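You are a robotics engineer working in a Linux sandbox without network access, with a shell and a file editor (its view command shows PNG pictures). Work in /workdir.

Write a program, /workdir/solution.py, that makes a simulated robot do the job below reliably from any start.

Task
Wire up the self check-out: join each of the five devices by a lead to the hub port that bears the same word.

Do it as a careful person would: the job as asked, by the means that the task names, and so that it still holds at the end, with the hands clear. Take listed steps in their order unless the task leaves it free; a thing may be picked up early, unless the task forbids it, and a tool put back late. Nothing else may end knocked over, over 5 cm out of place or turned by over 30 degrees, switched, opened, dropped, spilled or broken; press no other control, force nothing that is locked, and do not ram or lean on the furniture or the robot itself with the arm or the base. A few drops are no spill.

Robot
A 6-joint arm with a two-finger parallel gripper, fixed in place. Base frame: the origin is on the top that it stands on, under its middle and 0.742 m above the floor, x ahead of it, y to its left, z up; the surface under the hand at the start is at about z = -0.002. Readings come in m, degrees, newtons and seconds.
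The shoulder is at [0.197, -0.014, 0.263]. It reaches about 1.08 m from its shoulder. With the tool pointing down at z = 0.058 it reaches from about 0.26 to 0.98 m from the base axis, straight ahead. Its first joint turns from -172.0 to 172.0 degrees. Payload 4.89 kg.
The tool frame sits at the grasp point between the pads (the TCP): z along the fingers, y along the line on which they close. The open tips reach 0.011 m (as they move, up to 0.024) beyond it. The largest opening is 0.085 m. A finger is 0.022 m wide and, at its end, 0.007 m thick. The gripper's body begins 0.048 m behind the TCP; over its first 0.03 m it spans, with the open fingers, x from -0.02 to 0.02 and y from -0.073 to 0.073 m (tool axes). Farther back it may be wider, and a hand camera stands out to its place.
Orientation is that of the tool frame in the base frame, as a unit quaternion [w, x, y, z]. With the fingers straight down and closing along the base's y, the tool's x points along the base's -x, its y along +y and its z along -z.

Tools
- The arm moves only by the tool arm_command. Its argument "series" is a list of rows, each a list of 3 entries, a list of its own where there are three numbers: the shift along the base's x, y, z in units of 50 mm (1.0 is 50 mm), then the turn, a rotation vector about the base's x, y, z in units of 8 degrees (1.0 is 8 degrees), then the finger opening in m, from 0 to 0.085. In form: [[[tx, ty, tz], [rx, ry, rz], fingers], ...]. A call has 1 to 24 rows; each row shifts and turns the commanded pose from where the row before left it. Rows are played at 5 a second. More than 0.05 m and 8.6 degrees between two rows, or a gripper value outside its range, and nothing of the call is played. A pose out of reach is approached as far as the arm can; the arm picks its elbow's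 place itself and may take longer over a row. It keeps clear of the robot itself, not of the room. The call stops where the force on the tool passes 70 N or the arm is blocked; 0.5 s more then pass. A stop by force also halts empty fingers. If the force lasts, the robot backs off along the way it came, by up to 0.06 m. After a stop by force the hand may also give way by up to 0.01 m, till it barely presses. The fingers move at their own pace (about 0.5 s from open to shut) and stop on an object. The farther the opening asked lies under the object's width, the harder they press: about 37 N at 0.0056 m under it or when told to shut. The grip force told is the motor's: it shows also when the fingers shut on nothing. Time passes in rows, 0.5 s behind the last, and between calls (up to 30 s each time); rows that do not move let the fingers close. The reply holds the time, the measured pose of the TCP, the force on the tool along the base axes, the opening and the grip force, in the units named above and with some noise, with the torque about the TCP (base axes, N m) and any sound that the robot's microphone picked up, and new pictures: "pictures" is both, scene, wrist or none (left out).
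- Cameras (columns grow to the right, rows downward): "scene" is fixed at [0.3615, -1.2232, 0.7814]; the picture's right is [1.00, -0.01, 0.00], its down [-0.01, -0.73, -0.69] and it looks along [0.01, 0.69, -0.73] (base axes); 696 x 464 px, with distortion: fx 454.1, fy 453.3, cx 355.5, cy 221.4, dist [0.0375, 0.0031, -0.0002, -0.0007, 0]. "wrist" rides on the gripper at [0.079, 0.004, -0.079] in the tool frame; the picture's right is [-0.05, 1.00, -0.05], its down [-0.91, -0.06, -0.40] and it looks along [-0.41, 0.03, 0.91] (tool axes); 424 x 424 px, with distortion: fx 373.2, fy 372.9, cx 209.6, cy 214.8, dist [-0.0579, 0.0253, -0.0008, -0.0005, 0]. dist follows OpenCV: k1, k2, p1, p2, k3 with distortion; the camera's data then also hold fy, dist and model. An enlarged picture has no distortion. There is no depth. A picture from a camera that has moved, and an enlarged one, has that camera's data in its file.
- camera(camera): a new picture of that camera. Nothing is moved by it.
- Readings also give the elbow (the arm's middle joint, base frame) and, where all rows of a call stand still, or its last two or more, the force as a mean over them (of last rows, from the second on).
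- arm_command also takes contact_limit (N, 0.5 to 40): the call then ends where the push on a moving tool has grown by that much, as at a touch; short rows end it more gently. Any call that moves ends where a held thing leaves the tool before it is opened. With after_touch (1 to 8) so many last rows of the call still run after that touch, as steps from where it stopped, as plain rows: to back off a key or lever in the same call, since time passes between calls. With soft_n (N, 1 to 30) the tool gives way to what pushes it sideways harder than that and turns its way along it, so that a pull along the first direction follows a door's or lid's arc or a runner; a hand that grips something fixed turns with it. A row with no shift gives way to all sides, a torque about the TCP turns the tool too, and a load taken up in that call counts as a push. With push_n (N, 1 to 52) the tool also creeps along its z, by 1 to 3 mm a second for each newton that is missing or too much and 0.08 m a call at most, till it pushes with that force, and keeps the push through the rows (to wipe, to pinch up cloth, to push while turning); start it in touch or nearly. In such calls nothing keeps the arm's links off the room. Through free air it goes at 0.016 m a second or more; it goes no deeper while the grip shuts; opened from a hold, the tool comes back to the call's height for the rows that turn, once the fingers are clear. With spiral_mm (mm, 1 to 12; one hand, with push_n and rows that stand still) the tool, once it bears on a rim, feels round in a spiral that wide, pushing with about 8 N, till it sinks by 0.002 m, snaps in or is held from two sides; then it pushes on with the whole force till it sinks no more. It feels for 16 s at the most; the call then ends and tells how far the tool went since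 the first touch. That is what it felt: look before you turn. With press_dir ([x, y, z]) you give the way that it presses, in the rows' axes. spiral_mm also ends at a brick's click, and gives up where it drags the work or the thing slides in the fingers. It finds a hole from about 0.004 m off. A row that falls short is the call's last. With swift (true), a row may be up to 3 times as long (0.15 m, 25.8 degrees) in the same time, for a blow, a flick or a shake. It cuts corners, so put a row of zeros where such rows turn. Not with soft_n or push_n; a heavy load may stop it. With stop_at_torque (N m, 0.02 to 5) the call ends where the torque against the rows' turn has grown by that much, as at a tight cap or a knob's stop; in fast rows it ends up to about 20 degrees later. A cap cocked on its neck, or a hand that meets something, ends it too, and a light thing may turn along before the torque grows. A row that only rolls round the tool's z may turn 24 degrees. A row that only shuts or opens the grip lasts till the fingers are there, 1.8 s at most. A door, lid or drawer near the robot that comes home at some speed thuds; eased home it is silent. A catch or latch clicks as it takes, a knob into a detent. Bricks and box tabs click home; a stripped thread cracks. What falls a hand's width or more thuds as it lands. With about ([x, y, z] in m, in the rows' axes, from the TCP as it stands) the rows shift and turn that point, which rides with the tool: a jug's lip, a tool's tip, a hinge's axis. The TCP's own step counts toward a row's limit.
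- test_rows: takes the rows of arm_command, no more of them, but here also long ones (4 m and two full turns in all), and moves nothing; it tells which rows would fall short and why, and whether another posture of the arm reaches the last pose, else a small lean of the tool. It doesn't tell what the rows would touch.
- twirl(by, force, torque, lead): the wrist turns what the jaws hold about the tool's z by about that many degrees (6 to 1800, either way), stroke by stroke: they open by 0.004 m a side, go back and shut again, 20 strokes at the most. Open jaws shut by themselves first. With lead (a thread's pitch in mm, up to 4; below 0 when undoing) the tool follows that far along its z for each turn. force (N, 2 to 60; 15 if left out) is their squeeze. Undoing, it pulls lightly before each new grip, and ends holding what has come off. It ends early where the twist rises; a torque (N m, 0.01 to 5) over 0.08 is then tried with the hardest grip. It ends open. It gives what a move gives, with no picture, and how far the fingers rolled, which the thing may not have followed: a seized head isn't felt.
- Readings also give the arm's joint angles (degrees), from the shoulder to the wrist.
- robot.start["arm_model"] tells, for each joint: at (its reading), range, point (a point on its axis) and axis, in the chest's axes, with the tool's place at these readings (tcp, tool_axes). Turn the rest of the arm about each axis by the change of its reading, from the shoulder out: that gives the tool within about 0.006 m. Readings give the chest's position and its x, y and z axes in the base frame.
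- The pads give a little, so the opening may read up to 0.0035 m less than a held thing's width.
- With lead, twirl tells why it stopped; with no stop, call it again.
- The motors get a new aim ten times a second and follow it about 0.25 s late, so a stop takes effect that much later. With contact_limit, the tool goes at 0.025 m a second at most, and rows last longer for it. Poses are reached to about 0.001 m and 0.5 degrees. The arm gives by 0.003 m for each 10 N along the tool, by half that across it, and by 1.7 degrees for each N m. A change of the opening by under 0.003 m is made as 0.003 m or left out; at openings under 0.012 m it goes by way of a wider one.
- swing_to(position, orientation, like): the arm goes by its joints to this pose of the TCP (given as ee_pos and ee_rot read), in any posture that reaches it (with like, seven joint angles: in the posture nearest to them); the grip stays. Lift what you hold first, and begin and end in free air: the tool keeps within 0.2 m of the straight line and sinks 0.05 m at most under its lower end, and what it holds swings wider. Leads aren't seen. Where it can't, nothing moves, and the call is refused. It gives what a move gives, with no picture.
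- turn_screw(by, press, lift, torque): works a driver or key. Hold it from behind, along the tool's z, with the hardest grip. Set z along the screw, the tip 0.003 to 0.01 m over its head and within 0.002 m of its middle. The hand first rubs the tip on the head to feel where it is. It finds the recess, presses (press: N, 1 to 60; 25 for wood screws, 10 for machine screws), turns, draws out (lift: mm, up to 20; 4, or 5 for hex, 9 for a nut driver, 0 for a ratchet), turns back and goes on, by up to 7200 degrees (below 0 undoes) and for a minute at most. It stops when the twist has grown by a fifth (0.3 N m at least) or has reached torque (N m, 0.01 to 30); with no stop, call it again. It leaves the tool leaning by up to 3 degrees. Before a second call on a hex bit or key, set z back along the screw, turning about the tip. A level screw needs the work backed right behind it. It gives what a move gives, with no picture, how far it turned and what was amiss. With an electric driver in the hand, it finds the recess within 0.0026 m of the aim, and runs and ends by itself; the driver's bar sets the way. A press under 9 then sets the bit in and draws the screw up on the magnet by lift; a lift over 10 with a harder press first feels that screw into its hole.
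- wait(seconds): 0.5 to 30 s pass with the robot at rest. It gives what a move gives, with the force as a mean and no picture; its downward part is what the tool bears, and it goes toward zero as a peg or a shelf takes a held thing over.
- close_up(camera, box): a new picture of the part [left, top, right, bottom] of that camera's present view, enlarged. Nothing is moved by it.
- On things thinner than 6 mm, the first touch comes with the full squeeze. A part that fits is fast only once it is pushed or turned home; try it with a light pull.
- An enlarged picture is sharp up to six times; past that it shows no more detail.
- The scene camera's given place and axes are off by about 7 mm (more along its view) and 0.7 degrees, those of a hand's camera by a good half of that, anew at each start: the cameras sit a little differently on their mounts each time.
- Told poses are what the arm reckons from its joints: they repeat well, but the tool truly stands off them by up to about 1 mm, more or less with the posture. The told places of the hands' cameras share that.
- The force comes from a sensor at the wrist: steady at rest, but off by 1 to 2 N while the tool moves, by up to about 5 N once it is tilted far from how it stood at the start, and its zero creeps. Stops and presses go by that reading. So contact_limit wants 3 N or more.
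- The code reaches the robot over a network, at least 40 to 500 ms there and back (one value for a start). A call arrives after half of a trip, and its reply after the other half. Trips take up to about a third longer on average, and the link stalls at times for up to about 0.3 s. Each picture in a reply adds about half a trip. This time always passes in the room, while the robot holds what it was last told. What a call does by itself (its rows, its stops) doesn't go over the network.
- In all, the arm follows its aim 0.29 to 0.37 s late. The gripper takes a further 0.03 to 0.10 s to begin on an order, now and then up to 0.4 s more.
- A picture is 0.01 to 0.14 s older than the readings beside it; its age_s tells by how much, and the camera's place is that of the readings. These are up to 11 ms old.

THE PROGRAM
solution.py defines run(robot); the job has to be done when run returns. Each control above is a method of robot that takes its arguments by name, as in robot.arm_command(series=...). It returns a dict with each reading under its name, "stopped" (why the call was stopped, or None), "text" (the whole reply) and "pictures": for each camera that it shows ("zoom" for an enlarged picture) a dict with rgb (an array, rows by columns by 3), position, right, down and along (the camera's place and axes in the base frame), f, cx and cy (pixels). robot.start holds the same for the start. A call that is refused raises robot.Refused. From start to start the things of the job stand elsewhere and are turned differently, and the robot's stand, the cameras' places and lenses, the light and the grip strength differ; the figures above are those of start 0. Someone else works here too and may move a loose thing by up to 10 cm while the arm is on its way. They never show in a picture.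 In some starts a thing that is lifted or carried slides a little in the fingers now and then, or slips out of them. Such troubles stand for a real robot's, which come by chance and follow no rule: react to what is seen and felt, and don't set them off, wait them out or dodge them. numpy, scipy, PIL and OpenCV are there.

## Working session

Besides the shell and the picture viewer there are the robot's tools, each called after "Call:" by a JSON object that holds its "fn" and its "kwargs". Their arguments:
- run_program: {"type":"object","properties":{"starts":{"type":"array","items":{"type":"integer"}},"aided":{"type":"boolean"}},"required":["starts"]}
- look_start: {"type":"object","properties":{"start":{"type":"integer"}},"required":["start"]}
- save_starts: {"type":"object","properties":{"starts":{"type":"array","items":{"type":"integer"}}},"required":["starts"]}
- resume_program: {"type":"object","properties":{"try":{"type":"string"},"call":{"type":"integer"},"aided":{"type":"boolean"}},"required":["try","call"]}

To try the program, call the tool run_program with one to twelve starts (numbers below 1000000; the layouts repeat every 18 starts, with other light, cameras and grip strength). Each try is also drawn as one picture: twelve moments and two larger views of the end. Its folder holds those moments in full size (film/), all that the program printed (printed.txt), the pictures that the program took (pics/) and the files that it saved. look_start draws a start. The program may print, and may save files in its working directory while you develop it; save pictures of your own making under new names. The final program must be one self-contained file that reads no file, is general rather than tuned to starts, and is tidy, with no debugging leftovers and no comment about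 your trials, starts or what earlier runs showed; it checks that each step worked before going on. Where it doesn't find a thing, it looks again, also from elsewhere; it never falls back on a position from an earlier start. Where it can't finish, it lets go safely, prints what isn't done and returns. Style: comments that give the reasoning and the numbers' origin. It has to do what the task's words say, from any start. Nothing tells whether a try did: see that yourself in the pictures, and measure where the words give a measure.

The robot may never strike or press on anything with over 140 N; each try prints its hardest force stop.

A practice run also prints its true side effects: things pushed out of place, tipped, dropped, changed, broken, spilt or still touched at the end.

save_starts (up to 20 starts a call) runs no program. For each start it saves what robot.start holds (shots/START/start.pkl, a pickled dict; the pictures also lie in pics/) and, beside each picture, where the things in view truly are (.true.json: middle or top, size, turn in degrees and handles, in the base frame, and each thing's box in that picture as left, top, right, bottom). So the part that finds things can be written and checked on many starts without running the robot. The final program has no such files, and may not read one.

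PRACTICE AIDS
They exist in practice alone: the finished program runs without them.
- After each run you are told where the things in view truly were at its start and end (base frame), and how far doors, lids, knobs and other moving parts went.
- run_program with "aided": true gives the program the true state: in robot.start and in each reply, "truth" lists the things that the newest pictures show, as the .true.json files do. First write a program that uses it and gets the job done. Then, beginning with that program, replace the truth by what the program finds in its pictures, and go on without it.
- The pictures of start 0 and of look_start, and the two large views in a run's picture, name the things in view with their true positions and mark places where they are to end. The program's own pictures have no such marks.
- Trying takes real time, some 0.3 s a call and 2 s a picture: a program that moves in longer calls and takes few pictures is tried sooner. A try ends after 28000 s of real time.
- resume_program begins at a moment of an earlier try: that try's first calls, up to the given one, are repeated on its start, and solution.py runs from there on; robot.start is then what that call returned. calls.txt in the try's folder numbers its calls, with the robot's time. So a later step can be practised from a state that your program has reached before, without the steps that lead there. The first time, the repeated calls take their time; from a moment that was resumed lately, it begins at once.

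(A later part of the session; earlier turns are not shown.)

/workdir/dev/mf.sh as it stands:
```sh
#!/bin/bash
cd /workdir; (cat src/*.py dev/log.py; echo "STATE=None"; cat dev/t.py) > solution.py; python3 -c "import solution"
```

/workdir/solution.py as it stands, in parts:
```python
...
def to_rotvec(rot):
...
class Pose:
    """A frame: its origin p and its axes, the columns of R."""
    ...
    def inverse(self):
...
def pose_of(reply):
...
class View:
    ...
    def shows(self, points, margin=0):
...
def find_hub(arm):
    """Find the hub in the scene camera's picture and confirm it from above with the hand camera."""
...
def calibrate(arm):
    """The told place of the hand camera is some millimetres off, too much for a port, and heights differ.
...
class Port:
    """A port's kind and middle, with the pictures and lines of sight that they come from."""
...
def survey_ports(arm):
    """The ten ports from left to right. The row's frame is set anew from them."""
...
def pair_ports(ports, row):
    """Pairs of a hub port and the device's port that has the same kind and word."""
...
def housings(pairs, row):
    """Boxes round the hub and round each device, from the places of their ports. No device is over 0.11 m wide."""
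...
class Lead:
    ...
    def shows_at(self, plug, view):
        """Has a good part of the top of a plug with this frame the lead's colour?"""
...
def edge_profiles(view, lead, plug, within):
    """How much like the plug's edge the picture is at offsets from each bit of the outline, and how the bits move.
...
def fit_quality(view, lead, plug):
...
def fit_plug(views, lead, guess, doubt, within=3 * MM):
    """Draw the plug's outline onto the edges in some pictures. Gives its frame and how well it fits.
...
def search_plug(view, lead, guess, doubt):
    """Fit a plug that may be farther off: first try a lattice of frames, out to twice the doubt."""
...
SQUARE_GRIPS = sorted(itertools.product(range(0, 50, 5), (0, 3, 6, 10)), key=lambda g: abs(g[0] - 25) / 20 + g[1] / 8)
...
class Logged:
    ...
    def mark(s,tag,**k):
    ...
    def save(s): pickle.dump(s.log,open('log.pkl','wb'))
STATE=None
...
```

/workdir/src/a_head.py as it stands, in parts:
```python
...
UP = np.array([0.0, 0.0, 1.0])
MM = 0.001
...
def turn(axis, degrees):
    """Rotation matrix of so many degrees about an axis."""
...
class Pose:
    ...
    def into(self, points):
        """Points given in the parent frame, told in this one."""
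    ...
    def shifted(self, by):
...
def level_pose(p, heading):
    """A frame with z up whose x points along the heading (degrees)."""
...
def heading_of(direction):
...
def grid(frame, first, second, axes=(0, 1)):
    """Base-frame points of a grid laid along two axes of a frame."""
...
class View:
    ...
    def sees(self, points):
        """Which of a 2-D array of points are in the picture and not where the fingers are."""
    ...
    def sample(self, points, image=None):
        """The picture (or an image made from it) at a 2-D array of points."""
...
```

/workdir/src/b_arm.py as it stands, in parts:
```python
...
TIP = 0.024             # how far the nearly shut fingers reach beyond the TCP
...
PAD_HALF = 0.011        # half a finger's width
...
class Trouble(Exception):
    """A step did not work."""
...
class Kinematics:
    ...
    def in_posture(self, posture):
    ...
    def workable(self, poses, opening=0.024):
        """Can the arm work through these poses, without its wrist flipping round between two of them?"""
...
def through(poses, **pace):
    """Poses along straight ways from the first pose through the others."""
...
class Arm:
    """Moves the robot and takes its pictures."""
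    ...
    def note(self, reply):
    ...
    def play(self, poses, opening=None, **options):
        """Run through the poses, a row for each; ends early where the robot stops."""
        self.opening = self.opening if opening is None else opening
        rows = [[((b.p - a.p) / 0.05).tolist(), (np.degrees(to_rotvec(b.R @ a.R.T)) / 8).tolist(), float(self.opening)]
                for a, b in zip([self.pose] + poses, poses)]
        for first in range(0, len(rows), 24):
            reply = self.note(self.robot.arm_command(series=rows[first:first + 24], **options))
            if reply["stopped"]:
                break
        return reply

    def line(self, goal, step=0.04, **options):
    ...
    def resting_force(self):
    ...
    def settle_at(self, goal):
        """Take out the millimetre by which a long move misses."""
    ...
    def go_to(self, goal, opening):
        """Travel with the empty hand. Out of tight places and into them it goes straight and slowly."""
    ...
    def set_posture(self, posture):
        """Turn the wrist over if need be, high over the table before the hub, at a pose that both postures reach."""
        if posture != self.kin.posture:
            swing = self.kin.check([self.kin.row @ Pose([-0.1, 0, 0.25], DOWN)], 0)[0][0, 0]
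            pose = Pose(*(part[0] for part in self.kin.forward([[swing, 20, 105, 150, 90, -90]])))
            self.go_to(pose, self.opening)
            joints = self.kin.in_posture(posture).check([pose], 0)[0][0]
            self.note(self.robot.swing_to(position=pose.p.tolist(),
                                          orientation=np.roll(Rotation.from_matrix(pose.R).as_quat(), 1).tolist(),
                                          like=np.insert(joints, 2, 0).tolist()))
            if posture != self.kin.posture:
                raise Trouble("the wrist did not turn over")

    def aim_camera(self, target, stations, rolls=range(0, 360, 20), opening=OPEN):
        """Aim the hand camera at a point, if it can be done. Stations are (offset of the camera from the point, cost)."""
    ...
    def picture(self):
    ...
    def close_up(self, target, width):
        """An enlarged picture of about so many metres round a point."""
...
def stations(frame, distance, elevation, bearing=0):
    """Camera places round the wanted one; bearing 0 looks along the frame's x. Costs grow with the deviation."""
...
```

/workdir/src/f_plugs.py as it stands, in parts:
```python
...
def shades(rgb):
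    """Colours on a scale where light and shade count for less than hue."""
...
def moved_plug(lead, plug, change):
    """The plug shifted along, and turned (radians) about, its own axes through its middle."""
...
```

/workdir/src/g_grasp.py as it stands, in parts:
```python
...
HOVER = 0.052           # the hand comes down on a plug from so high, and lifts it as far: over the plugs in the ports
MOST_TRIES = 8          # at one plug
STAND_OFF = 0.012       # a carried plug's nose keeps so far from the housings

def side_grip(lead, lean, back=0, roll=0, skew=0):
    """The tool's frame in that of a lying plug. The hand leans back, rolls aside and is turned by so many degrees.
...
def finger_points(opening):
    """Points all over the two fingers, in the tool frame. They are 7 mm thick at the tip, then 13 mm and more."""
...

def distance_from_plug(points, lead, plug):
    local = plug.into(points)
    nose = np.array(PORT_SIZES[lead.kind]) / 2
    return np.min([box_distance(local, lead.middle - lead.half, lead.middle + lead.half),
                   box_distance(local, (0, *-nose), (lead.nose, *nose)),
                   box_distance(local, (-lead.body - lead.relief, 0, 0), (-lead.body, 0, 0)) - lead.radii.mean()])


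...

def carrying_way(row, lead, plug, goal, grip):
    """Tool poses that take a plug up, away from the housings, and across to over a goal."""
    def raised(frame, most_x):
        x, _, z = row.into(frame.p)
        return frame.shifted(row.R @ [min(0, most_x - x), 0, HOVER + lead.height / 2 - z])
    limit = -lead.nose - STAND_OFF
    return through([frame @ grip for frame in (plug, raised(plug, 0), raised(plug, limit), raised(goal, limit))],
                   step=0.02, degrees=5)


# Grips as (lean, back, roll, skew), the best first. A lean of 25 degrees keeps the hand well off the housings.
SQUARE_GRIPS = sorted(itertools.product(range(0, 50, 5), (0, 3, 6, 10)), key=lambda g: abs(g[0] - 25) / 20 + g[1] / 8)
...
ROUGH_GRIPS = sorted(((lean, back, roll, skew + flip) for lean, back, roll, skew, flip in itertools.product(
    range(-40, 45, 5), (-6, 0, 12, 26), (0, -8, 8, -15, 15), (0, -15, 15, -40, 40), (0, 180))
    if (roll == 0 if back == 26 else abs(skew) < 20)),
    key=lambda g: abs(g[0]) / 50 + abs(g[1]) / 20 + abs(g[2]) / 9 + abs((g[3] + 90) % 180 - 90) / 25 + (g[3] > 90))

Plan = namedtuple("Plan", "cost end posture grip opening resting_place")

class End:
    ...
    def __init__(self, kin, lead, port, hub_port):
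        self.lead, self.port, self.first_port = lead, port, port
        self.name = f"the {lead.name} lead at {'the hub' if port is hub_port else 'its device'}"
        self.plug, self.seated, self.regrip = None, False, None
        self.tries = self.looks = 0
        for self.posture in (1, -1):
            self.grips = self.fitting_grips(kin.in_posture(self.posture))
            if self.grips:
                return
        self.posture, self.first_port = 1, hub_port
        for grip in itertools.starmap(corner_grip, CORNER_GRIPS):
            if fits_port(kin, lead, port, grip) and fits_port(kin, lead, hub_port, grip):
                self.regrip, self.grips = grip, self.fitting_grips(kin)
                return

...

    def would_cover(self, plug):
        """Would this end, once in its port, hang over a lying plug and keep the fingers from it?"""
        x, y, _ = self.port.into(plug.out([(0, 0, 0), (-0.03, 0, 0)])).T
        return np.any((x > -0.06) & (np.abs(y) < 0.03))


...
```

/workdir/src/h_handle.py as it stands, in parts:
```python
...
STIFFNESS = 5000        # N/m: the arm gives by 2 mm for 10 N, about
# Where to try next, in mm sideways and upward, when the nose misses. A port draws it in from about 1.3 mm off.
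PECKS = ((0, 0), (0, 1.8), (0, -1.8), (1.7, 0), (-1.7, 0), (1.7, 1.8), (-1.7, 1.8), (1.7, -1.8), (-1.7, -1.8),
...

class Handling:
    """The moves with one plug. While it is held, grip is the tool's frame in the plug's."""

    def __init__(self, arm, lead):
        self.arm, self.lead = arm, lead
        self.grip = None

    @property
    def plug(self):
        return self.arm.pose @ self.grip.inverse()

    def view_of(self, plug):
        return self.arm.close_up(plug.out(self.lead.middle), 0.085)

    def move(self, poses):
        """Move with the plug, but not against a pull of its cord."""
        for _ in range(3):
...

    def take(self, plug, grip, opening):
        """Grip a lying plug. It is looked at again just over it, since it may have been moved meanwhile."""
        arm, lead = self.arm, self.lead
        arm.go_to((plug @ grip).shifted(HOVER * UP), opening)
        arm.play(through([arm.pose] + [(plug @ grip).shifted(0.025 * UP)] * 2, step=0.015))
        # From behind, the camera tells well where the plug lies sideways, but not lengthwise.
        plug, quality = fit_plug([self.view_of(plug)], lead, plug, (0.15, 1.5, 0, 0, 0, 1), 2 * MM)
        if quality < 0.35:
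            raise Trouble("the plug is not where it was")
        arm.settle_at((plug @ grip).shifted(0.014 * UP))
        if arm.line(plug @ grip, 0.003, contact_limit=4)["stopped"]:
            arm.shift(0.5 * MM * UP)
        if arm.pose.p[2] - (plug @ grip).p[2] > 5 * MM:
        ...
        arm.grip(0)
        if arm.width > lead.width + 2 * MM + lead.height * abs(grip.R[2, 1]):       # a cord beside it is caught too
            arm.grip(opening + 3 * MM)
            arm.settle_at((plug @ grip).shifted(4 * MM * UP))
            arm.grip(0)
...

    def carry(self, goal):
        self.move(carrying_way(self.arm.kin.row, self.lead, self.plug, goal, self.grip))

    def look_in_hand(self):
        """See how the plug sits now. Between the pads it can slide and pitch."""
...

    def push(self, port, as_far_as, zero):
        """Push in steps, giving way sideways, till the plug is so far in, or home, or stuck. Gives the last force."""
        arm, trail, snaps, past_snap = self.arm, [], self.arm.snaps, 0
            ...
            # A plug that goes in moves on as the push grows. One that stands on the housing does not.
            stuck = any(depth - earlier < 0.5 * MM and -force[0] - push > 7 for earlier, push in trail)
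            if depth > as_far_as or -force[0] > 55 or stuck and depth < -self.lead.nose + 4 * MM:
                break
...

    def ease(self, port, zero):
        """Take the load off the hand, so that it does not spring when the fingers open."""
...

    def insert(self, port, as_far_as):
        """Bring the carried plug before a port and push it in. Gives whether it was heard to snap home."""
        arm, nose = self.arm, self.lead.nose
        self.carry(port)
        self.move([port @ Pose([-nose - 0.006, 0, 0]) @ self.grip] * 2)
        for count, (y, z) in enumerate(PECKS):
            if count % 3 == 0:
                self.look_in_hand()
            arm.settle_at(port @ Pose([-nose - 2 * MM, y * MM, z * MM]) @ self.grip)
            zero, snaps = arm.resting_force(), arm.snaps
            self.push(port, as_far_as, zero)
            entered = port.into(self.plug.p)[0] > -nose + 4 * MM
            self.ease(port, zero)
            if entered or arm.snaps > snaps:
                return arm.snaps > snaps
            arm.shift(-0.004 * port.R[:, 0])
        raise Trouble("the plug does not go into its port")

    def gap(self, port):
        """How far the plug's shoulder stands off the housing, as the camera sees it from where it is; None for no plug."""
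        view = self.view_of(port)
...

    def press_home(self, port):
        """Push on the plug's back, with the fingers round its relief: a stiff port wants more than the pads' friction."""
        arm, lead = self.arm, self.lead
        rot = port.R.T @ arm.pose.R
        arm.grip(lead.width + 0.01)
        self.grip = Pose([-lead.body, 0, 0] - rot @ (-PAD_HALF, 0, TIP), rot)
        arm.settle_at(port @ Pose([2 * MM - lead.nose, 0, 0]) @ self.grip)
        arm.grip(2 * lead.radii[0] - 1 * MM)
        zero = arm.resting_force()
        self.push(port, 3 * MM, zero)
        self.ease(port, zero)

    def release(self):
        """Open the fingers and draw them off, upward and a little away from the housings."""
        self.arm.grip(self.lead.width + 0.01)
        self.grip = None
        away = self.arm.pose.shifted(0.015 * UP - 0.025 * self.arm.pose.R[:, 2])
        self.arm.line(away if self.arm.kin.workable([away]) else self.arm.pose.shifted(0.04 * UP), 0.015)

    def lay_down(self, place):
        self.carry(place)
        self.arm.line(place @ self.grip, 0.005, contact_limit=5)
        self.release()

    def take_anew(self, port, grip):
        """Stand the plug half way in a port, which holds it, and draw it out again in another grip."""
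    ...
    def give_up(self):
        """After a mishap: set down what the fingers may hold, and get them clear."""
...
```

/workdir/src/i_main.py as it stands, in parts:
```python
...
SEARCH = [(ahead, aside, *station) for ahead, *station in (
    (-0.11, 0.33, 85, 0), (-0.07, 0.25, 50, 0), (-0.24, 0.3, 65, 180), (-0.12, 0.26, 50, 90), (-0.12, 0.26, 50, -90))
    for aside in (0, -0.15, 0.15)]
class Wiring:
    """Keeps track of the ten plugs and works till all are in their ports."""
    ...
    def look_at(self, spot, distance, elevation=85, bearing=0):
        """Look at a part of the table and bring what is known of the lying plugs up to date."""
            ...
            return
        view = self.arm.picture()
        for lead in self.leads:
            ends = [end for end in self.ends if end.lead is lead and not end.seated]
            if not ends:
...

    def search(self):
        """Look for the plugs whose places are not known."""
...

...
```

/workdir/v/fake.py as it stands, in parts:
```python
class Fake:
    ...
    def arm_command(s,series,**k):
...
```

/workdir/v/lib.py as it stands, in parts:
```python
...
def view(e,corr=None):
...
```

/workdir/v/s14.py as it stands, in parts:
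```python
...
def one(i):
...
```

```bash
cd /workdir && cp -r src /tmp/src_020 && python3 - <<'E'
import re
p='src/g_grasp.py'; s=open(p).read()
a=s.index('def carrying_way'); b=s.index('# Grips as (lean')
s=s[:a]+'''def carrying_way(row, lead, plug, goal, grip, sidestep=(0, 0)):
    """Tool poses that take a plug up, away from the housings, and across to over a goal."""
    def raised(frame, most_x):
        x, _, z = row.into(frame.p)
        return frame.shifted(row.R @ [min(0, most_x - x), 0, HOVER + lead.height / 2 - z])
    limit, frames = -lead.nose - STAND_OFF, [plug]
    if any(sidestep):
        frames += [plug.shifted(SKIM * UP), plug.shifted(row.R @ [*sidestep, SKIM])]
    frames += [raised(frames[-1], 0), raised(frames[-1], limit), raised(goal, limit)]
    return through([frame @ grip for frame in frames], step=0.02, degrees=5)


'''+s[b:]
s=s.replace('''MOST_TRIES = 8          # at one plug
''','''SKIM = 0.009            # a plug that lies under another is first drawn out at this height, over the cords on the table
MOST_TRIES = 6          # at one plug, before the others get their turn
''')
s=s.replace('''Plan = namedtuple("Plan", "cost end posture grip opening resting_place")''','''SIDESTEPS = sorted(itertools.product((0, -0.03, -0.06, -0.09), (0, -0.012, 0.012, -0.03, 0.03)), key=np.linalg.norm)

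Plan = namedtuple("Plan", "end posture grip opening sidestep resting_place")''')
s=s.replace('''        self.tries = self.looks = 0
''','''        self.tries, self.looks, self.failed_grips = 0, 0, []
''')
a=s.index('    def would_cover')
s=s[:a]+'''    def untried_first(self, grips):
        """The grips in their order, but those last that put the hand about where it was when a try failed."""
        return sorted(grips, key=lambda grip: sum(np.linalg.norm(grip.out(-0.05 * UP) - failed.out(-0.05 * UP)) < 0.012
                                                  for failed in self.failed_grips))

    def would_cover(self, plug):
        """Would this end, once in its port, hang over a lying plug and keep the fingers from it?"""
        x, y, _ = self.port.into(plug.out([(0, 0, 0), (-0.03, 0, 0)])).T
        return np.any((x > -0.06) & (np.abs(y) < 0.03))


class Planner:
    """Chooses the end to go on with, and how to take its plug."""

    def __init__(self, kin, ends):
        self.kin, self.ends = kin, ends
        self.cord_maps = []

    def note_cords(self, view):
        """Mark the cords in a picture: they differ from the median around them twice as much as wood grain does."""
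        rgb = cv2.GaussianBlur(view.rgb, (0, 0), 1)
        around = cv2.medianBlur(rgb.astype(np.uint8), 25).astype(np.float32)
        self.cord_maps.append((view, (np.linalg.norm(shades(rgb) - shades(around), axis=-1) > 0.25).astype(np.float32)))

    def cords_at(self, place):
        """What part of the table round a plug's place is taken by cords. One cord across it makes about 0.12."""
        patch = grid(place, np.arange(-0.045, 0.02, 2 * MM), np.arange(-0.018, 0.019, 2 * MM))
        return max((view.sample(patch, cords).mean() for view, cords in self.cord_maps if view.sees(patch).all()), default=0.06)

    def room_around(self, end, points):
        """How far points keep from the other plugs, be they lying or in their ports."""
        others = [other for other in self.ends if other is not end and (other.seated or other.plug)]
        return min((distance_from_plug(points, other.lead, other.plug or other.port) for other in others), default=1)

    def opening_for(self, kin, end, plug, grip):
        """An opening with which the hand can come down on a plug, if there is one.

        The narrowest leaves no room for a cord between finger and plug. After a failure a wider one has its turn.
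        """
        way = [(plug @ grip).shifted(z * UP) for z in (0, 0.005, HOVER / 2, HOVER)]
        if kin.workable(way, end.lead.width):
            for more in (9, 6, 3.5, 13) if len(end.failed_grips) % 2 else (3.5, 6, 9, 13):
                opening = end.lead.width + more * MM
                fingers = np.vstack([pose.out(finger_points(opening)) for pose in way])
                if (distance_from_plug(fingers, end.lead, plug) > 1.5 * MM and self.room_around(end, fingers) > 0
                        and kin.workable(way, opening)):
                    return opening
        return None

    def sidestep_for(self, end, plug, grip):
        """How far back and aside a taken plug has to go, to rise past the plugs in the ports and their cords' stiff ends."""
        lead, row = end.lead, self.kin.row
        above = [other for other in self.ends if other.seated and np.linalg.norm(other.port.p - plug.p) < 0.14]
        held = grid(plug, np.linspace(-lead.body - lead.relief, lead.nose, 9), np.linspace(-1, 1, 3) * lead.width / 2)
        fingers = (plug @ grip).out(finger_points(lead.width))
        for step in SIDESTEPS:
            out = row.R @ [*step, SKIM]
            drawn = fingers + np.linspace(SKIM * UP, out, 12)[:, None]
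            rising = [points.reshape(-1, 3) + np.linspace(out, out + (HOVER - SKIM) * UP, 9)[:, None]
                      for points in (held, fingers)]
            if all(distance_from_plug(points, other.lead, other.port, cord) > spare for other in above
                   for points, cord, spare in ((rising[0], 0.035, 2 * MM), (rising[1], 0, 0), (drawn, 0, 0))):
                return step
        return -0.06, 0

    def straight_in(self, end, plug):
        """The plan that brings a plug from where it lies into its port, if there is one."""
        kin = self.kin.in_posture(end.posture)
        for grip in end.untried_first(end.grips):
            opening = self.opening_for(kin, end, plug, grip)
            if opening:
                step = self.sidestep_for(end, plug, grip)
                if kin.workable(carrying_way(kin.row, end.lead, plug, end.first_port, grip, step)):
                    return Plan(end, end.posture, grip, opening, step, None)
        return None

    def resting_places(self, end, springback):
        """Free places from which a plug can be brought straight in, bare and near ones first.

        Its cord stays lying from about 0.13 m behind it, and turns it back by some part once it is let go.
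        """
        row, lead, plug = self.kin.row, end.lead, end.plug
        places = [row @ level_pose([x, row.into(plug.p)[1] + y, lead.height / 2], heading) for x, y, heading in
                  itertools.product((-0.04, -0.07, -0.1, -0.13), np.arange(-0.24, 0.25, 0.02), (0, -25, 25))]

        def swing(place):
            return springback * np.radians(heading_of(-place.into(plug.out([-0.13, 0, 0]))))
        places.sort(key=lambda place: np.linalg.norm(place.p - plug.p) + np.linalg.norm(place.p - end.port.p) / 2
                    + abs(swing(place)) / 20 + self.cords_at(place))
        for place in places:
            if (np.linalg.norm(place.p - plug.p) > 0.02
                    and self.room_around(end, place.out(np.outer(np.linspace(-0.05, 0.01, 7), (1, 0, 0)))) > 0.028
                    and not any(other.would_cover(place) for other in self.ends if other is not end)
                    and all(self.straight_in(end, moved_plug(lead, place, [-0.004, y, 0, 0, 0, swing(place) + twist]))
                            for y, twist in itertools.product((-0.008, 0.008), (-0.15, 0.15)))):
                yield place

    def laying_aside(self, end):
        """The plan that lays an awkward plug down at a better place, if there is one."""
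        grips = end.untried_first(side_grip(end.lead, *choice) for choice in ROUGH_GRIPS)
        for springback in (0.7, 0):
            places = list(itertools.islice(self.resting_places(end, springback), 25))
            for posture, grip in itertools.product((1, -1), grips) if places else ():
                kin = self.kin.in_posture(posture)
                opening = self.opening_for(kin, end, end.plug, grip)
                if opening:
                    step = self.sidestep_for(end, end.plug, grip)
                    for place in places:
                        if kin.workable(carrying_way(kin.row, end.lead, end.plug, place, grip, step) + [place @ grip], opening):
                            return Plan(end, posture, grip, opening, step, place)
        return None

    def choose(self, patient, favourite=None):
        """The next plan. No plug goes in over one that still lies there, if that can be helped.

        Ends that go by way of the hub come first: they need that port empty, and the ports beside it.
        """
        needed = [end.first_port.p for end in self.ends if end.regrip and not end.seated and patient]
        lying = [end for end in self.ends if end.plug and end.grips and end.tries < MOST_TRIES
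                 and not any(np.linalg.norm(end.port.p - port) < 0.06 for port in needed)
                 and not any(other.seated and other.port is end.first_port for other in self.ends)]
        options = []
        for end in lying:
            plan, cost = self.straight_in(end, end.plug), end.tries - (end is favourite) - 8 * (end.regrip is not None)
            beneath = [other for other in lying if other is not end and end.would_cover(other.plug)]
            if plan:
                crowded = self.room_around(end, (end.plug @ plan.grip).out(finger_points(plan.opening))) < 4 * MM
                options.append((cost + (crowded or any(plan.sidestep)) + 20 * bool(beneath), plan))
                options += [(cost + 5 + other.tries, other) for other in beneath]
            else:
                options.append((cost + 3, end))
        for _, option in sorted(options, key=lambda pair: pair[0]):
            plan = option if isinstance(option, Plan) else self.laying_aside(option)
            if plan:
                return plan
        return None
'''
s=s.replace('''def distance_from_plug(points, lead, plug):
    local''','''def distance_from_plug(points, lead, plug, cord=0):
    """How near some points come to a plug, with so much of its cord straight behind it."""
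    local''').replace("(-lead.body - lead.relief, 0, 0), (-lead.body, 0, 0)) - lead.radii.mean()","(-lead.body - lead.relief - cord, 0, 0), (-lead.body, 0, 0)) - lead.radii.mean()")
open(p,'w').write(s)
E
cat v/s14.py
```

```text
exec(open('v/lib.py').read())
from multiprocessing import Pool
PORT={'grey':(1,2),'black':(0,3),'yellow':(4,9),'blue':(5,8),'red':(6,7)}
def gname(lead,G):
    for c in SQUARE_GRIPS+ROUGH_GRIPS:
        g=side_grip(lead,*c)
        if np.allclose(g.p,G.p) and np.allclose(g.R,G.R): return c
def one(i):
    L,arm,ports,sc,T=world(i); row=arm.kin.row; kin=arm.kin; ends=[]; t0=time.time()
    for n in LEADS:
        lead=Lead(n,sc); P=sorted([tpl(arm,t,lead) for t in T if t['name'].startswith(n)],key=lambda P:-row.into(P.p)[1])
        hub=[ports[k][1] for k in PORT[n] if 2<=k<=6][0]
        for p,k in zip(P,PORT[n]):
            e=End(kin,lead,ports[k][1],hub); e.plug=p; e.k=k; ends.append(e)
    pl=Planner(kin,ends); out='%d: '%i; worst=0
    while True:
        t=time.time(); plan=pl.choose(); worst=max(worst,time.time()-t)
        if not plan: break
        e=plan.end; c=gname(e.lead,plan.grip); more=round((plan.opening-e.lead.width)*1000)
        out+='%d'%e.k+('i' if plan.posture<0 else '')+('' if c==(25,0) else str(c).replace(' ',''))+('' if more==8 else 'o%d'%more)
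        if plan.resting_place: e.plug=plan.resting_place; e.tries+=0.5; out+='->%s%d '%((e.port.into(e.plug.p)[:2]*1000).round(),heading_of(row.R.T@e.plug.R[:,0]))
        else: e.plug=None; e.seated=True; out+='F ' if e.regrip else ' '
    return out+' LEFT %s t %.1f/%.1f'%([e.k for e in ends if not e.seated],worst,time.time()-t0)
with Pool(2) as p:
    for o in p.map(one,range(18)): print(o)
```

```bash
cd /workdir && python3 - <<'E'
p='src/h_handle.py'; s=open(p).read()
a=s.index('# Where to try next'); b=s.index('class Handling')
s=s[:a]+'''# Tries at a port: mm sideways and upward, degrees of roll, and the rise in N that tells a stuck nose. A port
# draws the nose in from about 1.3 mm aside and 2 mm above or below. A cord's twist can leave a plug rolled in the pads.
PECKS = ((0, 0, 0, 7), (0, 0, 0, 10), (0, 1.8, 0, 7), (0, -1.8, 0, 7), (0, 0, 6, 10), (0, 0, -6, 10),
         (1.7, 0, 0, 7), (-1.7, 0, 0, 7), (0, 0, 0, 18))


'''+s[b:]
a=s.index('    def take('); b=s.index('        arm.settle_at((plug @ grip).shifted(0.014')
s=s[:a]+'''    def look_again(self, plug, eye):
        """Find a lying plug from just over it, since it may have been moved while the arm was on its way.

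        From behind, the camera tells well where the plug lies sideways, but not lengthwise. One that rests on
        a cord is higher than it was taken to be, on the line of sight from the eye that saw it last.
        """
        view, sight = self.view_of(plug), eye - plug.out(self.lead.middle)
        fits = [fit_plug([view], self.lead, plug.shifted(sight * z / sight[2]), (0.15, 1.5, 0, 0, 0, 1), 2 * MM)
                for z in np.arange(0, 0.025, 3 * MM)]
        best = max(fits, key=lambda fit: fit[1])
        if best[1] > max(0.45, fits[0][1] + 0.25):
            return best[0]
        if fits[0][1] > 0.35 or self.lead.shows_at(plug, view):
            return fits[0][0]
        raise Trouble("the plug is not where it was")

    def take(self, plug, grip, opening, eye):
        arm, lead = self.arm, self.lead
        arm.go_to((plug @ grip).shifted(HOVER * UP), opening)
        arm.play(through([arm.pose] + [(plug @ grip).shifted(0.028 * UP)] * 2, step=0.015))
        plug = self.look_again(plug, eye)
'''+s[b:]
s=s.replace("arm.grip(opening + 3 * MM)\n","arm.grip(arm.width + 4 * MM)\n")
s=s.replace('''    def carry(self, goal):
        self.move(carrying_way(self.arm.kin.row, self.lead, self.plug, goal, self.grip))
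''','''    def carry(self, goal, sidestep=(0, 0)):
        self.move(carrying_way(self.arm.kin.row, self.lead, self.plug, goal, self.grip, sidestep))
''')
a=s.index('    def look_in_hand'); b=s.index('        """Push in steps')
s=s[:a]+'''    def look_in_hand(self, tolerance):
        """See how the plug sits now. Between the pads it can slide and pitch; less than the tolerance is taken for noise."""
        view, tip = self.view_of(self.plug), [self.lead.nose, 0, 0]
        plug, _ = fit_plug([view], self.lead, self.plug, (1.5, 0.5, 1, 0.1, 3, 0.5), 2 * MM)
        if edge_profiles(view, self.lead, plug, 0.4 * MM)[1].max(1).sum() < 1:
            raise Trouble("the plug sits askew in the fingers")
        _, aside, up = self.plug.into(plug.out(tip))
        self.grip = (plug if abs(up) > tolerance else self.plug @ Pose([0, aside, 0])).inverse() @ self.arm.pose

    def push(self, port, as_far_as, zero, firmness=np.inf):
'''+s[b:]
s=s.replace("-force[0] - push > 7 for","-force[0] - push > firmness for").replace("-force[0] > 55 or","-force[0] > 48 or")
a=s.index('    def insert('); b=s.index('    def gap(')
s=s[:a]+'''    def insert(self, port, as_far_as):
        """Lower the carried plug before a port and push it in. Gives whether it was heard to snap home."""
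        arm, nose = self.arm, self.lead.nose
        self.move([port @ Pose([-nose - 0.006, 0, 0]) @ self.grip] * 2)
        for count, (y, z, roll, firmness) in enumerate(PECKS):
            self.look_in_hand(0 if count == 1 else 2 * MM)
            before = port @ Pose([-nose - 2 * MM, y * MM, z * MM], turn((1, 0, 0), roll)) @ self.grip
            if roll and not arm.kin.workable([before]):
                continue
            arm.settle_at(before)
            zero, snaps = arm.resting_force(), arm.snaps
            self.push(port, as_far_as, zero, firmness)
            entered = port.into(self.plug.p)[0] > -nose + 4 * MM
            self.ease(port, zero)
            if entered or arm.snaps > snaps:
                return arm.snaps > snaps
            self.move([arm.pose.shifted(-0.005 * port.R[:, 0])])
        raise Trouble("the plug does not go into its port")

'''+s[s.index('    def press_home'):]
a=s.index('    def press_home'); b=s.index('    def release')
s=s[:a]+'''    def press_home(self, port):
        """Push on a plug's back, with the fingers round its relief: a stiff port wants more than the pads' friction.

        Gives whether it was heard or felt to be home.
        """
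        arm, lead = self.arm, self.lead
        rot = port.R.T @ arm.pose.R
        arm.grip(lead.width + 0.01)
        self.grip = Pose([-lead.body, 0, 0] - rot @ (-PAD_HALF, 0, TIP), rot)
        arm.settle_at(port @ Pose([2 * MM - lead.nose, 0, 0]) @ self.grip)
        arm.grip(2 * lead.radii[0] - 1 * MM)
        zero, snaps = arm.resting_force(), arm.snaps
        push = -self.push(port, 3 * MM, zero)[0]
        home = arm.snaps > snaps or push > 30 and port.into(self.plug.p)[0] > -2 * MM
        self.ease(port, zero)
        return home

'''+s[b:]
s=s.replace('''    def lay_down(self, place):
        self.carry(place)
''','''    def lay_down(self, place):
''')
open(p,'w').write(s)

p='src/i_main.py'; s=open(p).read()
s=s.replace('''        view = self.arm.picture()
        for lead''','''        view = self.arm.picture()
        self.planner.note_cords(view)
        for lead''')
a=s.index('    def search(')
s=s[:a]+'''    def gap_at(self, end):
        """How far the shoulder of the plug in a port stands off the housing, seen from above; None if no plug shows."""
        self.arm.set_posture(1)
        spot = end.port.out(end.lead.middle)
        for elevation, bearing in ((88, 0), (65, 60), (65, -60)):
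            if self.arm.aim_camera(spot, stations(self.row, 0.25, elevation, bearing)):
                view = self.arm.close_up(spot, 0.085)
                plug, quality = search_plug(view, end.lead, end.port @ Pose([-0.004, 0, 0]), (4, 0.9, 0.1, 0, 0.1, 2))
                if quality > 0.5 and end.lead.shows_at(plug, view):
                    return -end.port.into(plug.p)[0]
        return None

    def inspect(self, end):
        """Look at a port. Unless it is just as it should be, feel for its plug and press that home."""
        gap = self.gap_at(end)
        if (gap is None or gap > 2 * MM) if end.seated else gap is not None:
            hand, pose = Handling(self.arm, end.lead), end.port @ Pose([-0.01, 0, 0]) @ (end.regrip or end.grips[0])
            self.arm.set_posture(end.posture)
            self.arm.go_to(drawn_off(self.arm.kin, pose), end.lead.width + 0.01)
            self.arm.line(pose, 0.01)
            end.seated = hand.press_home(end.port)
            hand.release()
        if end.seated:
            end.plug = None

    def search(self):
        """Look for the plugs whose places are not known. One that was handled may have been left standing in a port."""
        for end in self.ends:
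            while not (end.seated or end.plug) and end.looks < len(SEARCH):
                ahead, aside, *station = SEARCH[end.looks]
                end.looks += 1
                self.look_at(self.row.out([ahead, self.row.into(end.port.p)[1] + aside, 0]), *station)
                if end.looks == 1 and end.failed_grips and not end.plug:
                    for other in self.ends:
                        if other.lead is end.lead and not other.seated:
                            self.inspect(other)

    def carry_out(self, plan):
        end, hand = plan.end, Handling(self.arm, plan.end.lead)
        end.tries, end.looks = end.tries + 1, 0
        self.planner.cord_maps.clear()
        eye = (self.arm.pose @ self.arm.mount).p
        try:
            self.arm.set_posture(plan.posture)
            hand.take(end.plug, plan.grip, plan.opening, eye)
            hand.carry(plan.resting_place or end.first_port, plan.sidestep)
            if plan.resting_place:
                hand.lay_down(plan.resting_place)
                end.plug = plan.resting_place
                return
            if end.regrip:
                hand.take_anew(end.first_port, end.regrip)
                hand.carry(end.port)
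            end.plug, end.seated = None, hand.insert(end.port, 3 * MM) or hand.press_home(end.port)
            hand.release()
        except Trouble as trouble:
            print(f"{end.name}: {trouble}")
            if hand.grip:
                end.plug = level_pose([*hand.plug.p[:2], self.row.p[2] + end.lead.height / 2], heading_of(hand.plug.R[:, 0]))
            hand.give_up()
        if not end.seated:
            end.failed_grips.append(plan.grip)

    def step(self, patient):
        """Get on with one plug. Gives False when there is nothing that can be done."""
        self.search()
        plan = self.planner.choose(patient)
        if not plan:
            return False
        if plan.resting_place:
            self.look_at(plan.resting_place.out(plan.end.lead.middle), 0.33)
        if plan.end.plug:
            spot = plan.end.plug.out(plan.end.lead.middle)
            self.look_at(spot, 0.24)            # cords drag plugs about, so the plan is made anew from a fresh look
            plan = self.planner.choose(patient, plan.end)
            if plan and np.linalg.norm(plan.end.plug.p - spot) < 0.03:
                self.carry_out(plan)
        return True

    def finish(self):
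        """Work in rounds, each ending with a look at every port. The last round leaves no port free for another end."""
        for patient in (True, True, False):
            for end in self.ends:
                end.tries = end.looks = 0
            for _ in range(4 * len(self.ends)):
                try:
                    if not self.step(patient):
                        for end in sorted(self.ends, key=lambda end: self.row.into(end.port.p)[1]):
                            self.inspect(end)
                        break
                except Trouble as trouble:
                    print(trouble)
            if all(end.seated for end in self.ends):
                return


def survey(arm):
    """Find the hub, the ports and their words. Should that fail, it is begun again from where the arm then is."""
    for attempts_left in (2, 1, 0):
        try:
            find_hub(arm)
            calibrate(arm)
            return Wiring(arm, pair_ports(survey_ports(arm), arm.kin.row))
        except Trouble as trouble:
            if not attempts_left:
                raise
            print(f"{trouble}; looking again")


def run(robot):
    arm = Arm(robot)
    try:
        wiring = survey(arm)
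    except Trouble as trouble:
        print(f"Not done: {trouble}. No lead has been touched.")
        return
    wiring.finish()
    arm.aim_camera(wiring.row.out([-0.05, 0, 0]), stations(wiring.row, 0.4, 70))        # the hand ends high up and open
    left = [end.name for end in wiring.ends if not end.seated]
    print("Not done: " + ", ".join(left) + "." if left else "All five leads are plugged in at both ends.")
'''
open(p,'w').write(s)

p='src/h_handle.py'; s=open(p).read()
s=s.replace('''        """Open the fingers and draw them off, upward and a little away from the housings."""
        self.arm.grip(self.lead.width + 0.01)
        self.grip = None
        away = self.arm.pose.shifted(0.015 * UP - 0.025 * self.arm.pose.R[:, 2])
        self.arm.line(away if self.arm.kin.workable([away]) else self.arm.pose.shifted(0.04 * UP), 0.015)
''','''        self.arm.grip(self.lead.width + 0.01)
        self.grip = None
        self.arm.line(drawn_off(self.arm.kin, self.arm.pose), 0.015)
''')
s=s.replace('''class Handling:''','''def drawn_off(kin, pose):
    """Where the open fingers go from a plug: up, and back along their length if the arm can."""
    away = pose.shifted(0.015 * UP - 0.025 * pose.R[:, 2])
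    return away if kin.workable([away]) else pose.shifted(0.04 * UP)


class Handling:''')
open(p,'w').write(s)

p='src/b_arm.py'; s=open(p).read()
s=s.replace('''            self.note(self.robot.swing_to(position=pose.p.tolist(),
                                          orientation=np.roll(Rotation.from_matrix(pose.R).as_quat(), 1).tolist(),
                                          like=np.insert(joints, 2, 0).tolist()))
''','''            self.order(self.robot.swing_to, position=pose.p.tolist(), like=np.insert(joints, 2, 0).tolist(),
                       orientation=np.roll(Rotation.from_matrix(pose.R).as_quat(), 1).tolist())
''')
s=s.replace("reply = self.note(self.robot.arm_command(series=rows[first:first + 24], **options))","reply = self.order(self.robot.arm_command, series=rows[first:first + 24], **options)")
s=s.replace('''    @property
    def mount''','''    def order(self, control, **arguments):
        try:
            return self.note(control(**arguments))
        except self.robot.Refused as refusal:
            raise Trouble(f"the robot refuses a move: {refusal}") from refusal

    @property
    def mount''')
open(p,'w').write(s)
E
cat > dev/t.py <<'E'

np.set_printoptions(suppress=True,linewidth=200,precision=1)
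RB=[]; SN=[]; CUR={}
def wrap(cls,name,before=None,after=None):
    f=getattr(cls,name)
    def g(*a,**k):
        if before: before(*a,**k)
        r=f(*a,**k)
        if after: after(r,*a,**k)
        return r
    setattr(cls,name,g)
def pd(P): return None if P is None else (P.p.tolist(),P.R.tolist())
def dif(A,B): D=A.inverse()@B; return np.r_[D.p*1000,np.degrees(to_rotvec(D.R))]
def true_of(lead,P):
    T=[t for t in RB[0].last.get('truth',[]) if t['name']==lead.name+' plug']
    if not T: return ''
    c=P.out([(lead.nose-lead.body-lead.relief)/2,0,0]); t=min(T,key=lambda t:np.linalg.norm(t['centre']-c))
    return 'T %s y%.0f t%.0f'%(((t['centre']-c)@P.R*1000).round(1),(t['yaw']+90-heading_of(P.R[:,0])+180)%360-180,t['tilt'])
def pidx(w,e): return sorted(w.ends,key=lambda e:-w.row.into(e.port.p)[1]).index(e)
def gname(lead,G):
    for c in SQUARE_GRIPS+ROUGH_GRIPS:
        g=side_grip(lead,*c)
        if np.allclose(g.p,G.p) and np.allclose(g.R,G.R): return c
def state(w):
    a=w.arm
    return dict(cp=a.correction.p.tolist(),cR=a.correction.R.tolist(),table=float(a.kin.table),hp=w.row.p.tolist(),hR=w.row.R.tolist(),
       ports=[(e.lead.kind,e.port.p.tolist()) for e in sorted(w.ends,key=lambda e:-w.row.into(e.port.p)[1])],ends=[(pd(e.plug),bool(e.seated),e.tries) for e in w.ends])
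def _b(w,*a):
    RB[0].mark('state',state=state(w)); CUR['steps']=CUR.get('steps',0)+1
    if CUR['steps']>STEPS or RB[0].n>CALLS: raise RuntimeError('CUT')
wrap(Wiring,'step',_b)
def _b(w,plan):
    e=plan.end; RB[0].mark('job',k=pidx(w,e),lead=e.lead.name)
    print('== [%d] %d %s'%(RB[0].n,pidx(w,e),e.lead.name),gname(e.lead,plan.grip),'o%.0f'%((plan.opening-e.lead.width)*1e3),'post',plan.posture,'ss %s'%(plan.sidestep,) if any(plan.sidestep) else '','at',dif(e.port,e.plug)[[0,1,5]].round(),'-> %s'%dif(e.port,plan.resting_place)[[0,1,5]].round() if plan.resting_place else 'FIX' if e.regrip else '')
wrap(Wiring,'carry_out',_b)
wrap(Wiring,'look_at',lambda w,spot,*a,**k:RB[0].mark('look',spot=spot,a=a,state=state(w)))
def _b(h,P): RB[0].mark('view',P=pd(P),lead=h.lead.name,held=h.grip is not None)
def _a(v,h,P): CUR['v']=v; CUR['P']=P
wrap(Handling,'view_of',_b,_a)
def _a(r,h,plug,grip,*a): print('  took',dif(grip.inverse(),h.grip.inverse()),'w %.1f/%.1f'%(h.arm.width*1e3,h.lead.width*1e3),'gf',RB[0].last['grip_force'],'moved',dif(plug,h.plug)[[0,1,2,5]])
wrap(Handling,'take',None,_a)
def _a(r,h,*a): print('  hand',dif(CUR['P'],h.plug),'q %.2f'%fit_quality(CUR['v'],h.lead,h.plug),'w %.1f'%(h.arm.width*1e3),true_of(h.lead,h.plug))
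wrap(Handling,'look_in_hand',None,_a)
def _b(h,*a): CUR['n']=len(RB[0].log)
def _a(r,h,port,far,zero,*a):
    s=''
    for e in RB[0].log[CUR['n']:]:
        if 'ee_pos' not in e.get('out',{}): continue
        o=e['out']; p=port.into((pose_of(o)@h.grip.inverse()).p)*1000; f=(o['ft_force']-zero)@port.R
        if f[0]<-1: s+=' %.1f:%.0f'%(p[0],-f[0])+('(%.0f,%.0f)'%tuple(f[1:]) if abs(f[1:]).max()>3 else '')
        s+='*' if 'snap' in o['text'] else ''
    print('  push',s,'| yz',p[1:])
wrap(Handling,'push',_b,_a)
def resumed(arm):
    S=STATE
    arm.correction=Pose(S['cp'],S['cR']); arm.kin.table=S['table']; arm.kin.row=Pose(S['hp'],S['hR'])
    PP=[Port(k,np.array(p)) for k,p in S['ports']]
    w=Wiring(arm,[(PP[a],PP[b]) for a,b in ((2,1),(3,0),(4,9),(5,8),(6,7))])
    for e,(p,s,t) in zip(w.ends,S.get('ends',[])): e.plug,e.seated,e.tries=p and Pose(*p),s,t
    return w
def _a(r,w,e): print('  gap',pidx(w,e),r and round(r*1000,1),true_of(e.lead,e.port))
wrap(Wiring,'gap_at',lambda w,e:RB[0].mark('gap',k=pidx(w,e),lead=e.lead.name),_a)
wrap(Handling,'press_home',lambda *a:print('  PRESS HOME'))
_run=run
if STATE: survey=resumed
def run(robot):
    robot=Logged(robot); RB.append(robot)
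    if 'arm_model' not in robot.start: robot.start['arm_model']=MODEL
    try: _run(robot)
    except Exception: print(traceback.format_exc())
    robot.save()
    print('.'*2600)
STEPS=30; CALLS=1300
E
sed -i "s/plan=pl.choose()/plan=pl.choose(True)/; s/'' if more==8 else/'' if more<5 else/; s/        if plan.resting_place: e.plug/        if any(plan.sidestep): out+='S'\n        if plan.resting_place: e.plug/" v/s14.py; export OMP_NUM_THREADS=1 OPENBLAS_NUM_THREADS=1; time python3 v/s14.py; dev/mf.sh; python3 -m pyflakes solution.py 2>&1 | head
```

```text
0: 9(35,0,0,-15)o13->[-100.   62.]0 9F 1 2 6 7 5 8 0(10,0) 4 3  LEFT [] t 5.0/5.6
1: 1 6 7 5 8 0(10,0) 3 2 4(10,0) 9(0,0,-8,0)o6->[-70.  58.]-25 9(30,0)  LEFT [] t 2.5/3.2
2: 1 2 6 7 5 8(20,0) 0(40,0) 3 4 9(-5,0,0,0)->[-70.  68.]25 9(0,10)  LEFT [] t 1.3/1.9
3: 9(-5,0,0,0)->[-99.  52.]25 9(5,0)F 1 2 6 7 5 8 0 3 4  LEFT [] t 2.3/2.9
4: 0F 1 2 6 7 3 4 5S 8(25,0,-15,-15)o9->[-41.  20.]0 8 9(-10,0,0,15)o13->[-130.   30.]-25 9  LEFT [] t 1.3/3.2
5: 1 6 7 3 2 5 4 8(0,0)->[-101.  -30.]24 8(5,6) 0(0,0,8,15)o13->[-40. -53.]0 0 9(-10,0,0,0)->[-70.  22.]24 9(10,0)  LEFT [] t 2.2/7.8
6: 9(20,0)F 1 2 6 5 8 7 0 3 4  LEFT [] t 0.1/0.6
7: 1 2 6 7 8 3 4 5 9(0,10) 0(10,0,15,0)o6->[-40. -75.]25 0(40,0)  LEFT [] t 2.4/5.9
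8: 9(40,0,0,-15)o13->[-100.  -24.]-24 9(30,0)F 1 2 6 7 8 0(0,10) 3 5 4  LEFT [] t 3.5/7.3
9: 1(20,0) 2(30,6) 6 7 5 8 3 4 9 0i(0,0)->[ -70. -211.]25 0i(5,6)  LEFT [] t 1.7/2.4
10: 1 6 7 5 8 0 4 9(15,0) 3(30,12,-15,-15)o6->[-40.   2.]0 2 3  LEFT [] t 2.0/2.8
11: 1(15,0) 6 7 5 8 9(35,0) 2 3 4S 0(-5,0,0,0)->[-70. -72.]-25 0(0,10)  LEFT [] t 0.9/4.3
12: 1(10,0) 2 6 7 5 8 3 9(30,0) 4S 0(-25,0,8,-15)o13->[-70. -79.]-25 0i(10,0)  LEFT [] t 3.0/5.0
13: 1 2 7 5 8 0 3 4 6(5,0,15,0)o6->[-40. -16.]-24 6 9(0,0,-8,0)o6->[-39.  23.]25 9i(5,3)  LEFT [] t 1.5/3.4
14: 9F 1 2 6 7 5 8 3 4 0(-30,0,0,0)->[-100.  -79.]25 0i(15,0)  LEFT [] t 1.4/2.1
15: 9F 1 2(20,0) 7 5 8 6S 4 3 0(-25,0,-8,0)o6->[-40.  72.]0 0i(0,10)  LEFT [] t 2.3/5.8
16: 1 2 6 7 5 8 0 3 4 9(15,0)  LEFT [] t 0.1/0.6
17: 1 6 7 5 8(20,0) 0(40,0) 3 2 4 9(-10,0,0,0)->[-69.  55.]25 9(0,10)  LEFT [] t 1.4/2.0
python3.13: No module named pyflakes
real	0m34.608s
user	1m7.133s
sys	0m0.091s
```

Call:
{"fn": "run_program", "kwargs": {"starts": [19,20,23,24,25,26,29,30,31,32,34,35], "aided": true}}

```text
start 19: the program ran to its end; ended at 764 s after 554 calls; force stops 0; side effects: none; picture: runs/021_start19/film.png
truly, at the start (base frame, m): grey lead middle [0.216, -0.36, -0.007]; grey plug middle [0.272, -0.43, -0.004], turned -100.0 degrees; grey plug middle [0.286, -0.325, -0.004], turned -117.0 degrees; black lead middle [0.222, -0.287, -0.006]; black plug middle [0.328, -0.448, -0.004], turned -126.0 degrees; black plug middle [0.352, -0.196, -0.004], turned -110.0 degrees; yellow lead middle [0.041, -0.697, -0.007]; yellow plug middle [0.128, -0.441, -0.003], turned -104.0 degrees; yellow plug middle [0.155, -0.946, -0.003], turned -78.0 degrees; blue lead middle [0.123, -0.637, -0.007]; blue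 plug middle [0.212, -0.562, -0.003], turned -119.0 degrees; blue plug middle [0.236, -0.756, -0.003], turned -94.0 degrees; red lead middle [0.138, -0.663, -0.007]; red plug middle [0.18, -0.604, -0.003], turned -84.0 degrees; red plug middle [0.214, -0.703, -0.003], turned -85.0 degrees
truly, at the end (base frame, m): grey lead middle [0.285, -0.358, 0.024]; grey plug middle [0.34, -0.425, 0.031], turned -99.0 degrees; grey plug middle [0.358, -0.309, 0.031], turned -99.0 degrees; black lead middle [0.247, -0.309, 0.005]; black plug middle [0.333, -0.473, 0.031], turned -99.0 degrees; black plug middle [0.38, -0.171, 0.03], turned -99.0 degrees; yellow lead middle [0.146, -0.71, 0.002]; yellow plug middle [0.327, -0.521, 0.031], turned -100.0 degrees; yellow plug middle [0.263, -0.937, 0.031], turned -99.0 degrees; blue lead middle [0.205, -0.679, 0.007]; blue plug middle [0.32, -0.569, 0.031], turned -99.0 degrees; blue plug middle [0.282, -0.82, 0.031], turned -99.0 degrees; red lead middle [0.246, -0.658, 0.028]; red plug middle [0.313, -0.617, 0.031], turned -99.0 degrees; red plug middle [0.297, -0.717, 0.032], turned -99.0 degrees
........................................................................................................................................................................................................................................................................................................................................................................................................................................................................................................................................................................................................................................................................................................................................................................................................................................................................................................................................................................................................................................................................................................................................................................................................................................................................................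...........................................................................................................................................................................................................................................................................................................................................................................................................................................................................................................................................................................................................................................................................................................................................................................................................................................................................................................................................................................................................................................................................................................................................................................................................................................................................................................

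start 20: the program ran to its end; ended at 660 s after 537 calls; force stops 0; side effects: none; picture: runs/021_start20/film.png
truly, at the start (base frame, m): grey lead middle [0.749, -0.308, -0.001]; grey plug middle [0.718, -0.368, 0.002], turned -159.0 degrees; grey plug middle [0.771, -0.377, 0.002], turned 153.0 degrees; black lead middle [0.744, -0.216, -0.001]; black plug middle [0.622, -0.349, 0.002], turned -167.0 degrees; black plug middle [0.882, -0.347, 0.002], turned -168.0 degrees; yellow lead middle [0.327, -0.127, -0.001]; yellow plug middle [0.581, -0.211, 0.003], turned -106.0 degrees; yellow plug middle [0.218, -0.297, 0.003], turned -151.0 degrees; blue lead middle [0.413, -0.186, -0.001]; blue plug middle [0.503, -0.302, 0.003], turned 159.0 degrees; blue plug middle [0.294, -0.269, 0.003], turned -178.0 degrees; red lead middle [0.402, -0.326, -0.001]; red plug middle [0.396, -0.404, 0.002], turned 138.0 degrees; red plug middle [0.314, -0.324, 0.002], turned 113.0 degrees
truly, at the end (base frame, m): grey lead middle [0.707, -0.397, 0.033]; grey plug middle [0.642, -0.456, 0.038], turned 175.0 degrees; grey plug middle [0.758, -0.468, 0.038], turned 174.0 degrees; black lead middle [0.768, -0.346, 0.014]; black plug middle [0.593, -0.45, 0.038], turned 174.0 degrees; black plug middle [0.897, -0.483, 0.038], turned 174.0 degrees; yellow lead middle [0.354, -0.28, 0.009]; yellow plug middle [0.543, -0.447, 0.038], turned 175.0 degrees; yellow plug middle [0.126, -0.403, 0.038], turned 174.0 degrees; blue lead middle [0.378, -0.337, 0.014]; blue plug middle [0.495, -0.442, 0.038], turned 173.0 degrees; blue plug middle [0.243, -0.416, 0.038], turned 174.0 degrees; red lead middle [0.402, -0.372, 0.033]; red plug middle [0.445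, -0.437, 0.038], turned 174.0 degrees; red plug middle [0.347, -0.427, 0.038], turned 174.0 degrees
...........................................................................................................................................................................................................................................................................................................................................................................................................................................................................................................................................................................................................................................................................................................................................................................................................................................................................................................................................................................................................................................................................................................................................................................................................................................................................................................................................................................................................................................................................................................................................................................................................................................................................................................................................................................................................................................................................................................................................................................................................................................................................................................................................................................................................................................................................................................................................................................................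........................................................................................................................................................................................................

start 23: the program ran to its end; ended at 688 s after 544 calls; force stops 0; side effects: none; picture: runs/021_start23/film.png
truly, at the start (base frame, m): grey lead middle [0.703, -0.315, -0.001]; grey plug middle [0.669, -0.386, -0.001], turned -159.0 degrees; grey plug middle [0.779, -0.367, 0.0], turned -160.0 degrees; black lead middle [0.779, -0.335, -0.004]; black plug middle [0.595, -0.411, -0.001], turned 164.0 degrees; black plug middle [0.894, -0.46, -0.001], turned 146.0 degrees; yellow lead middle [0.298, -0.202, -0.004]; yellow plug middle [0.496, -0.369, 0.0], turned 171.0 degrees; yellow plug middle [0.087, -0.297, 0.0], turned -153.0 degrees; blue lead middle [0.32, -0.249, -0.004]; blue plug middle [0.47, -0.348, 0.0], turned -171.0 degrees; blue plug middle [0.176, -0.332, 0.0], turned -172.0 degrees; red lead middle [0.309, -0.354, -0.004]; red plug middle [0.377, -0.397, 0.0], turned -156.0 degrees; red plug middle [0.294, -0.419, 0.0], turned -147.0 degrees
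truly, at the end (base frame, m): grey lead middle [0.682, -0.4, 0.029]; grey plug middle [0.618, -0.462, 0.034], turned 177.0 degrees; grey plug middle [0.739, -0.467, 0.033], turned 177.0 degrees; black lead middle [0.725, -0.357, 0.008]; black plug middle [0.572, -0.46, 0.033], turned 177.0 degrees; black plug middle [0.879, -0.474, 0.033], turned 177.0 degrees; yellow lead middle [0.326, -0.303, 0.005]; yellow plug middle [0.525, -0.459, 0.033], turned 178.0 degrees; blue lead middle [0.361, -0.354, 0.01]; blue plug middle [0.478, -0.457, 0.033], turned 177.0 degrees; blue plug middle [0.223, -0.447, 0.033], turned 178.0 degrees; red lead middle [0.381, -0.394, 0.029]; red plug middle [0.43, -0.456, 0.033], turned 178.0 degrees; red plug middle [0.327, -0.45, 0.034], turned 177.0 degrees
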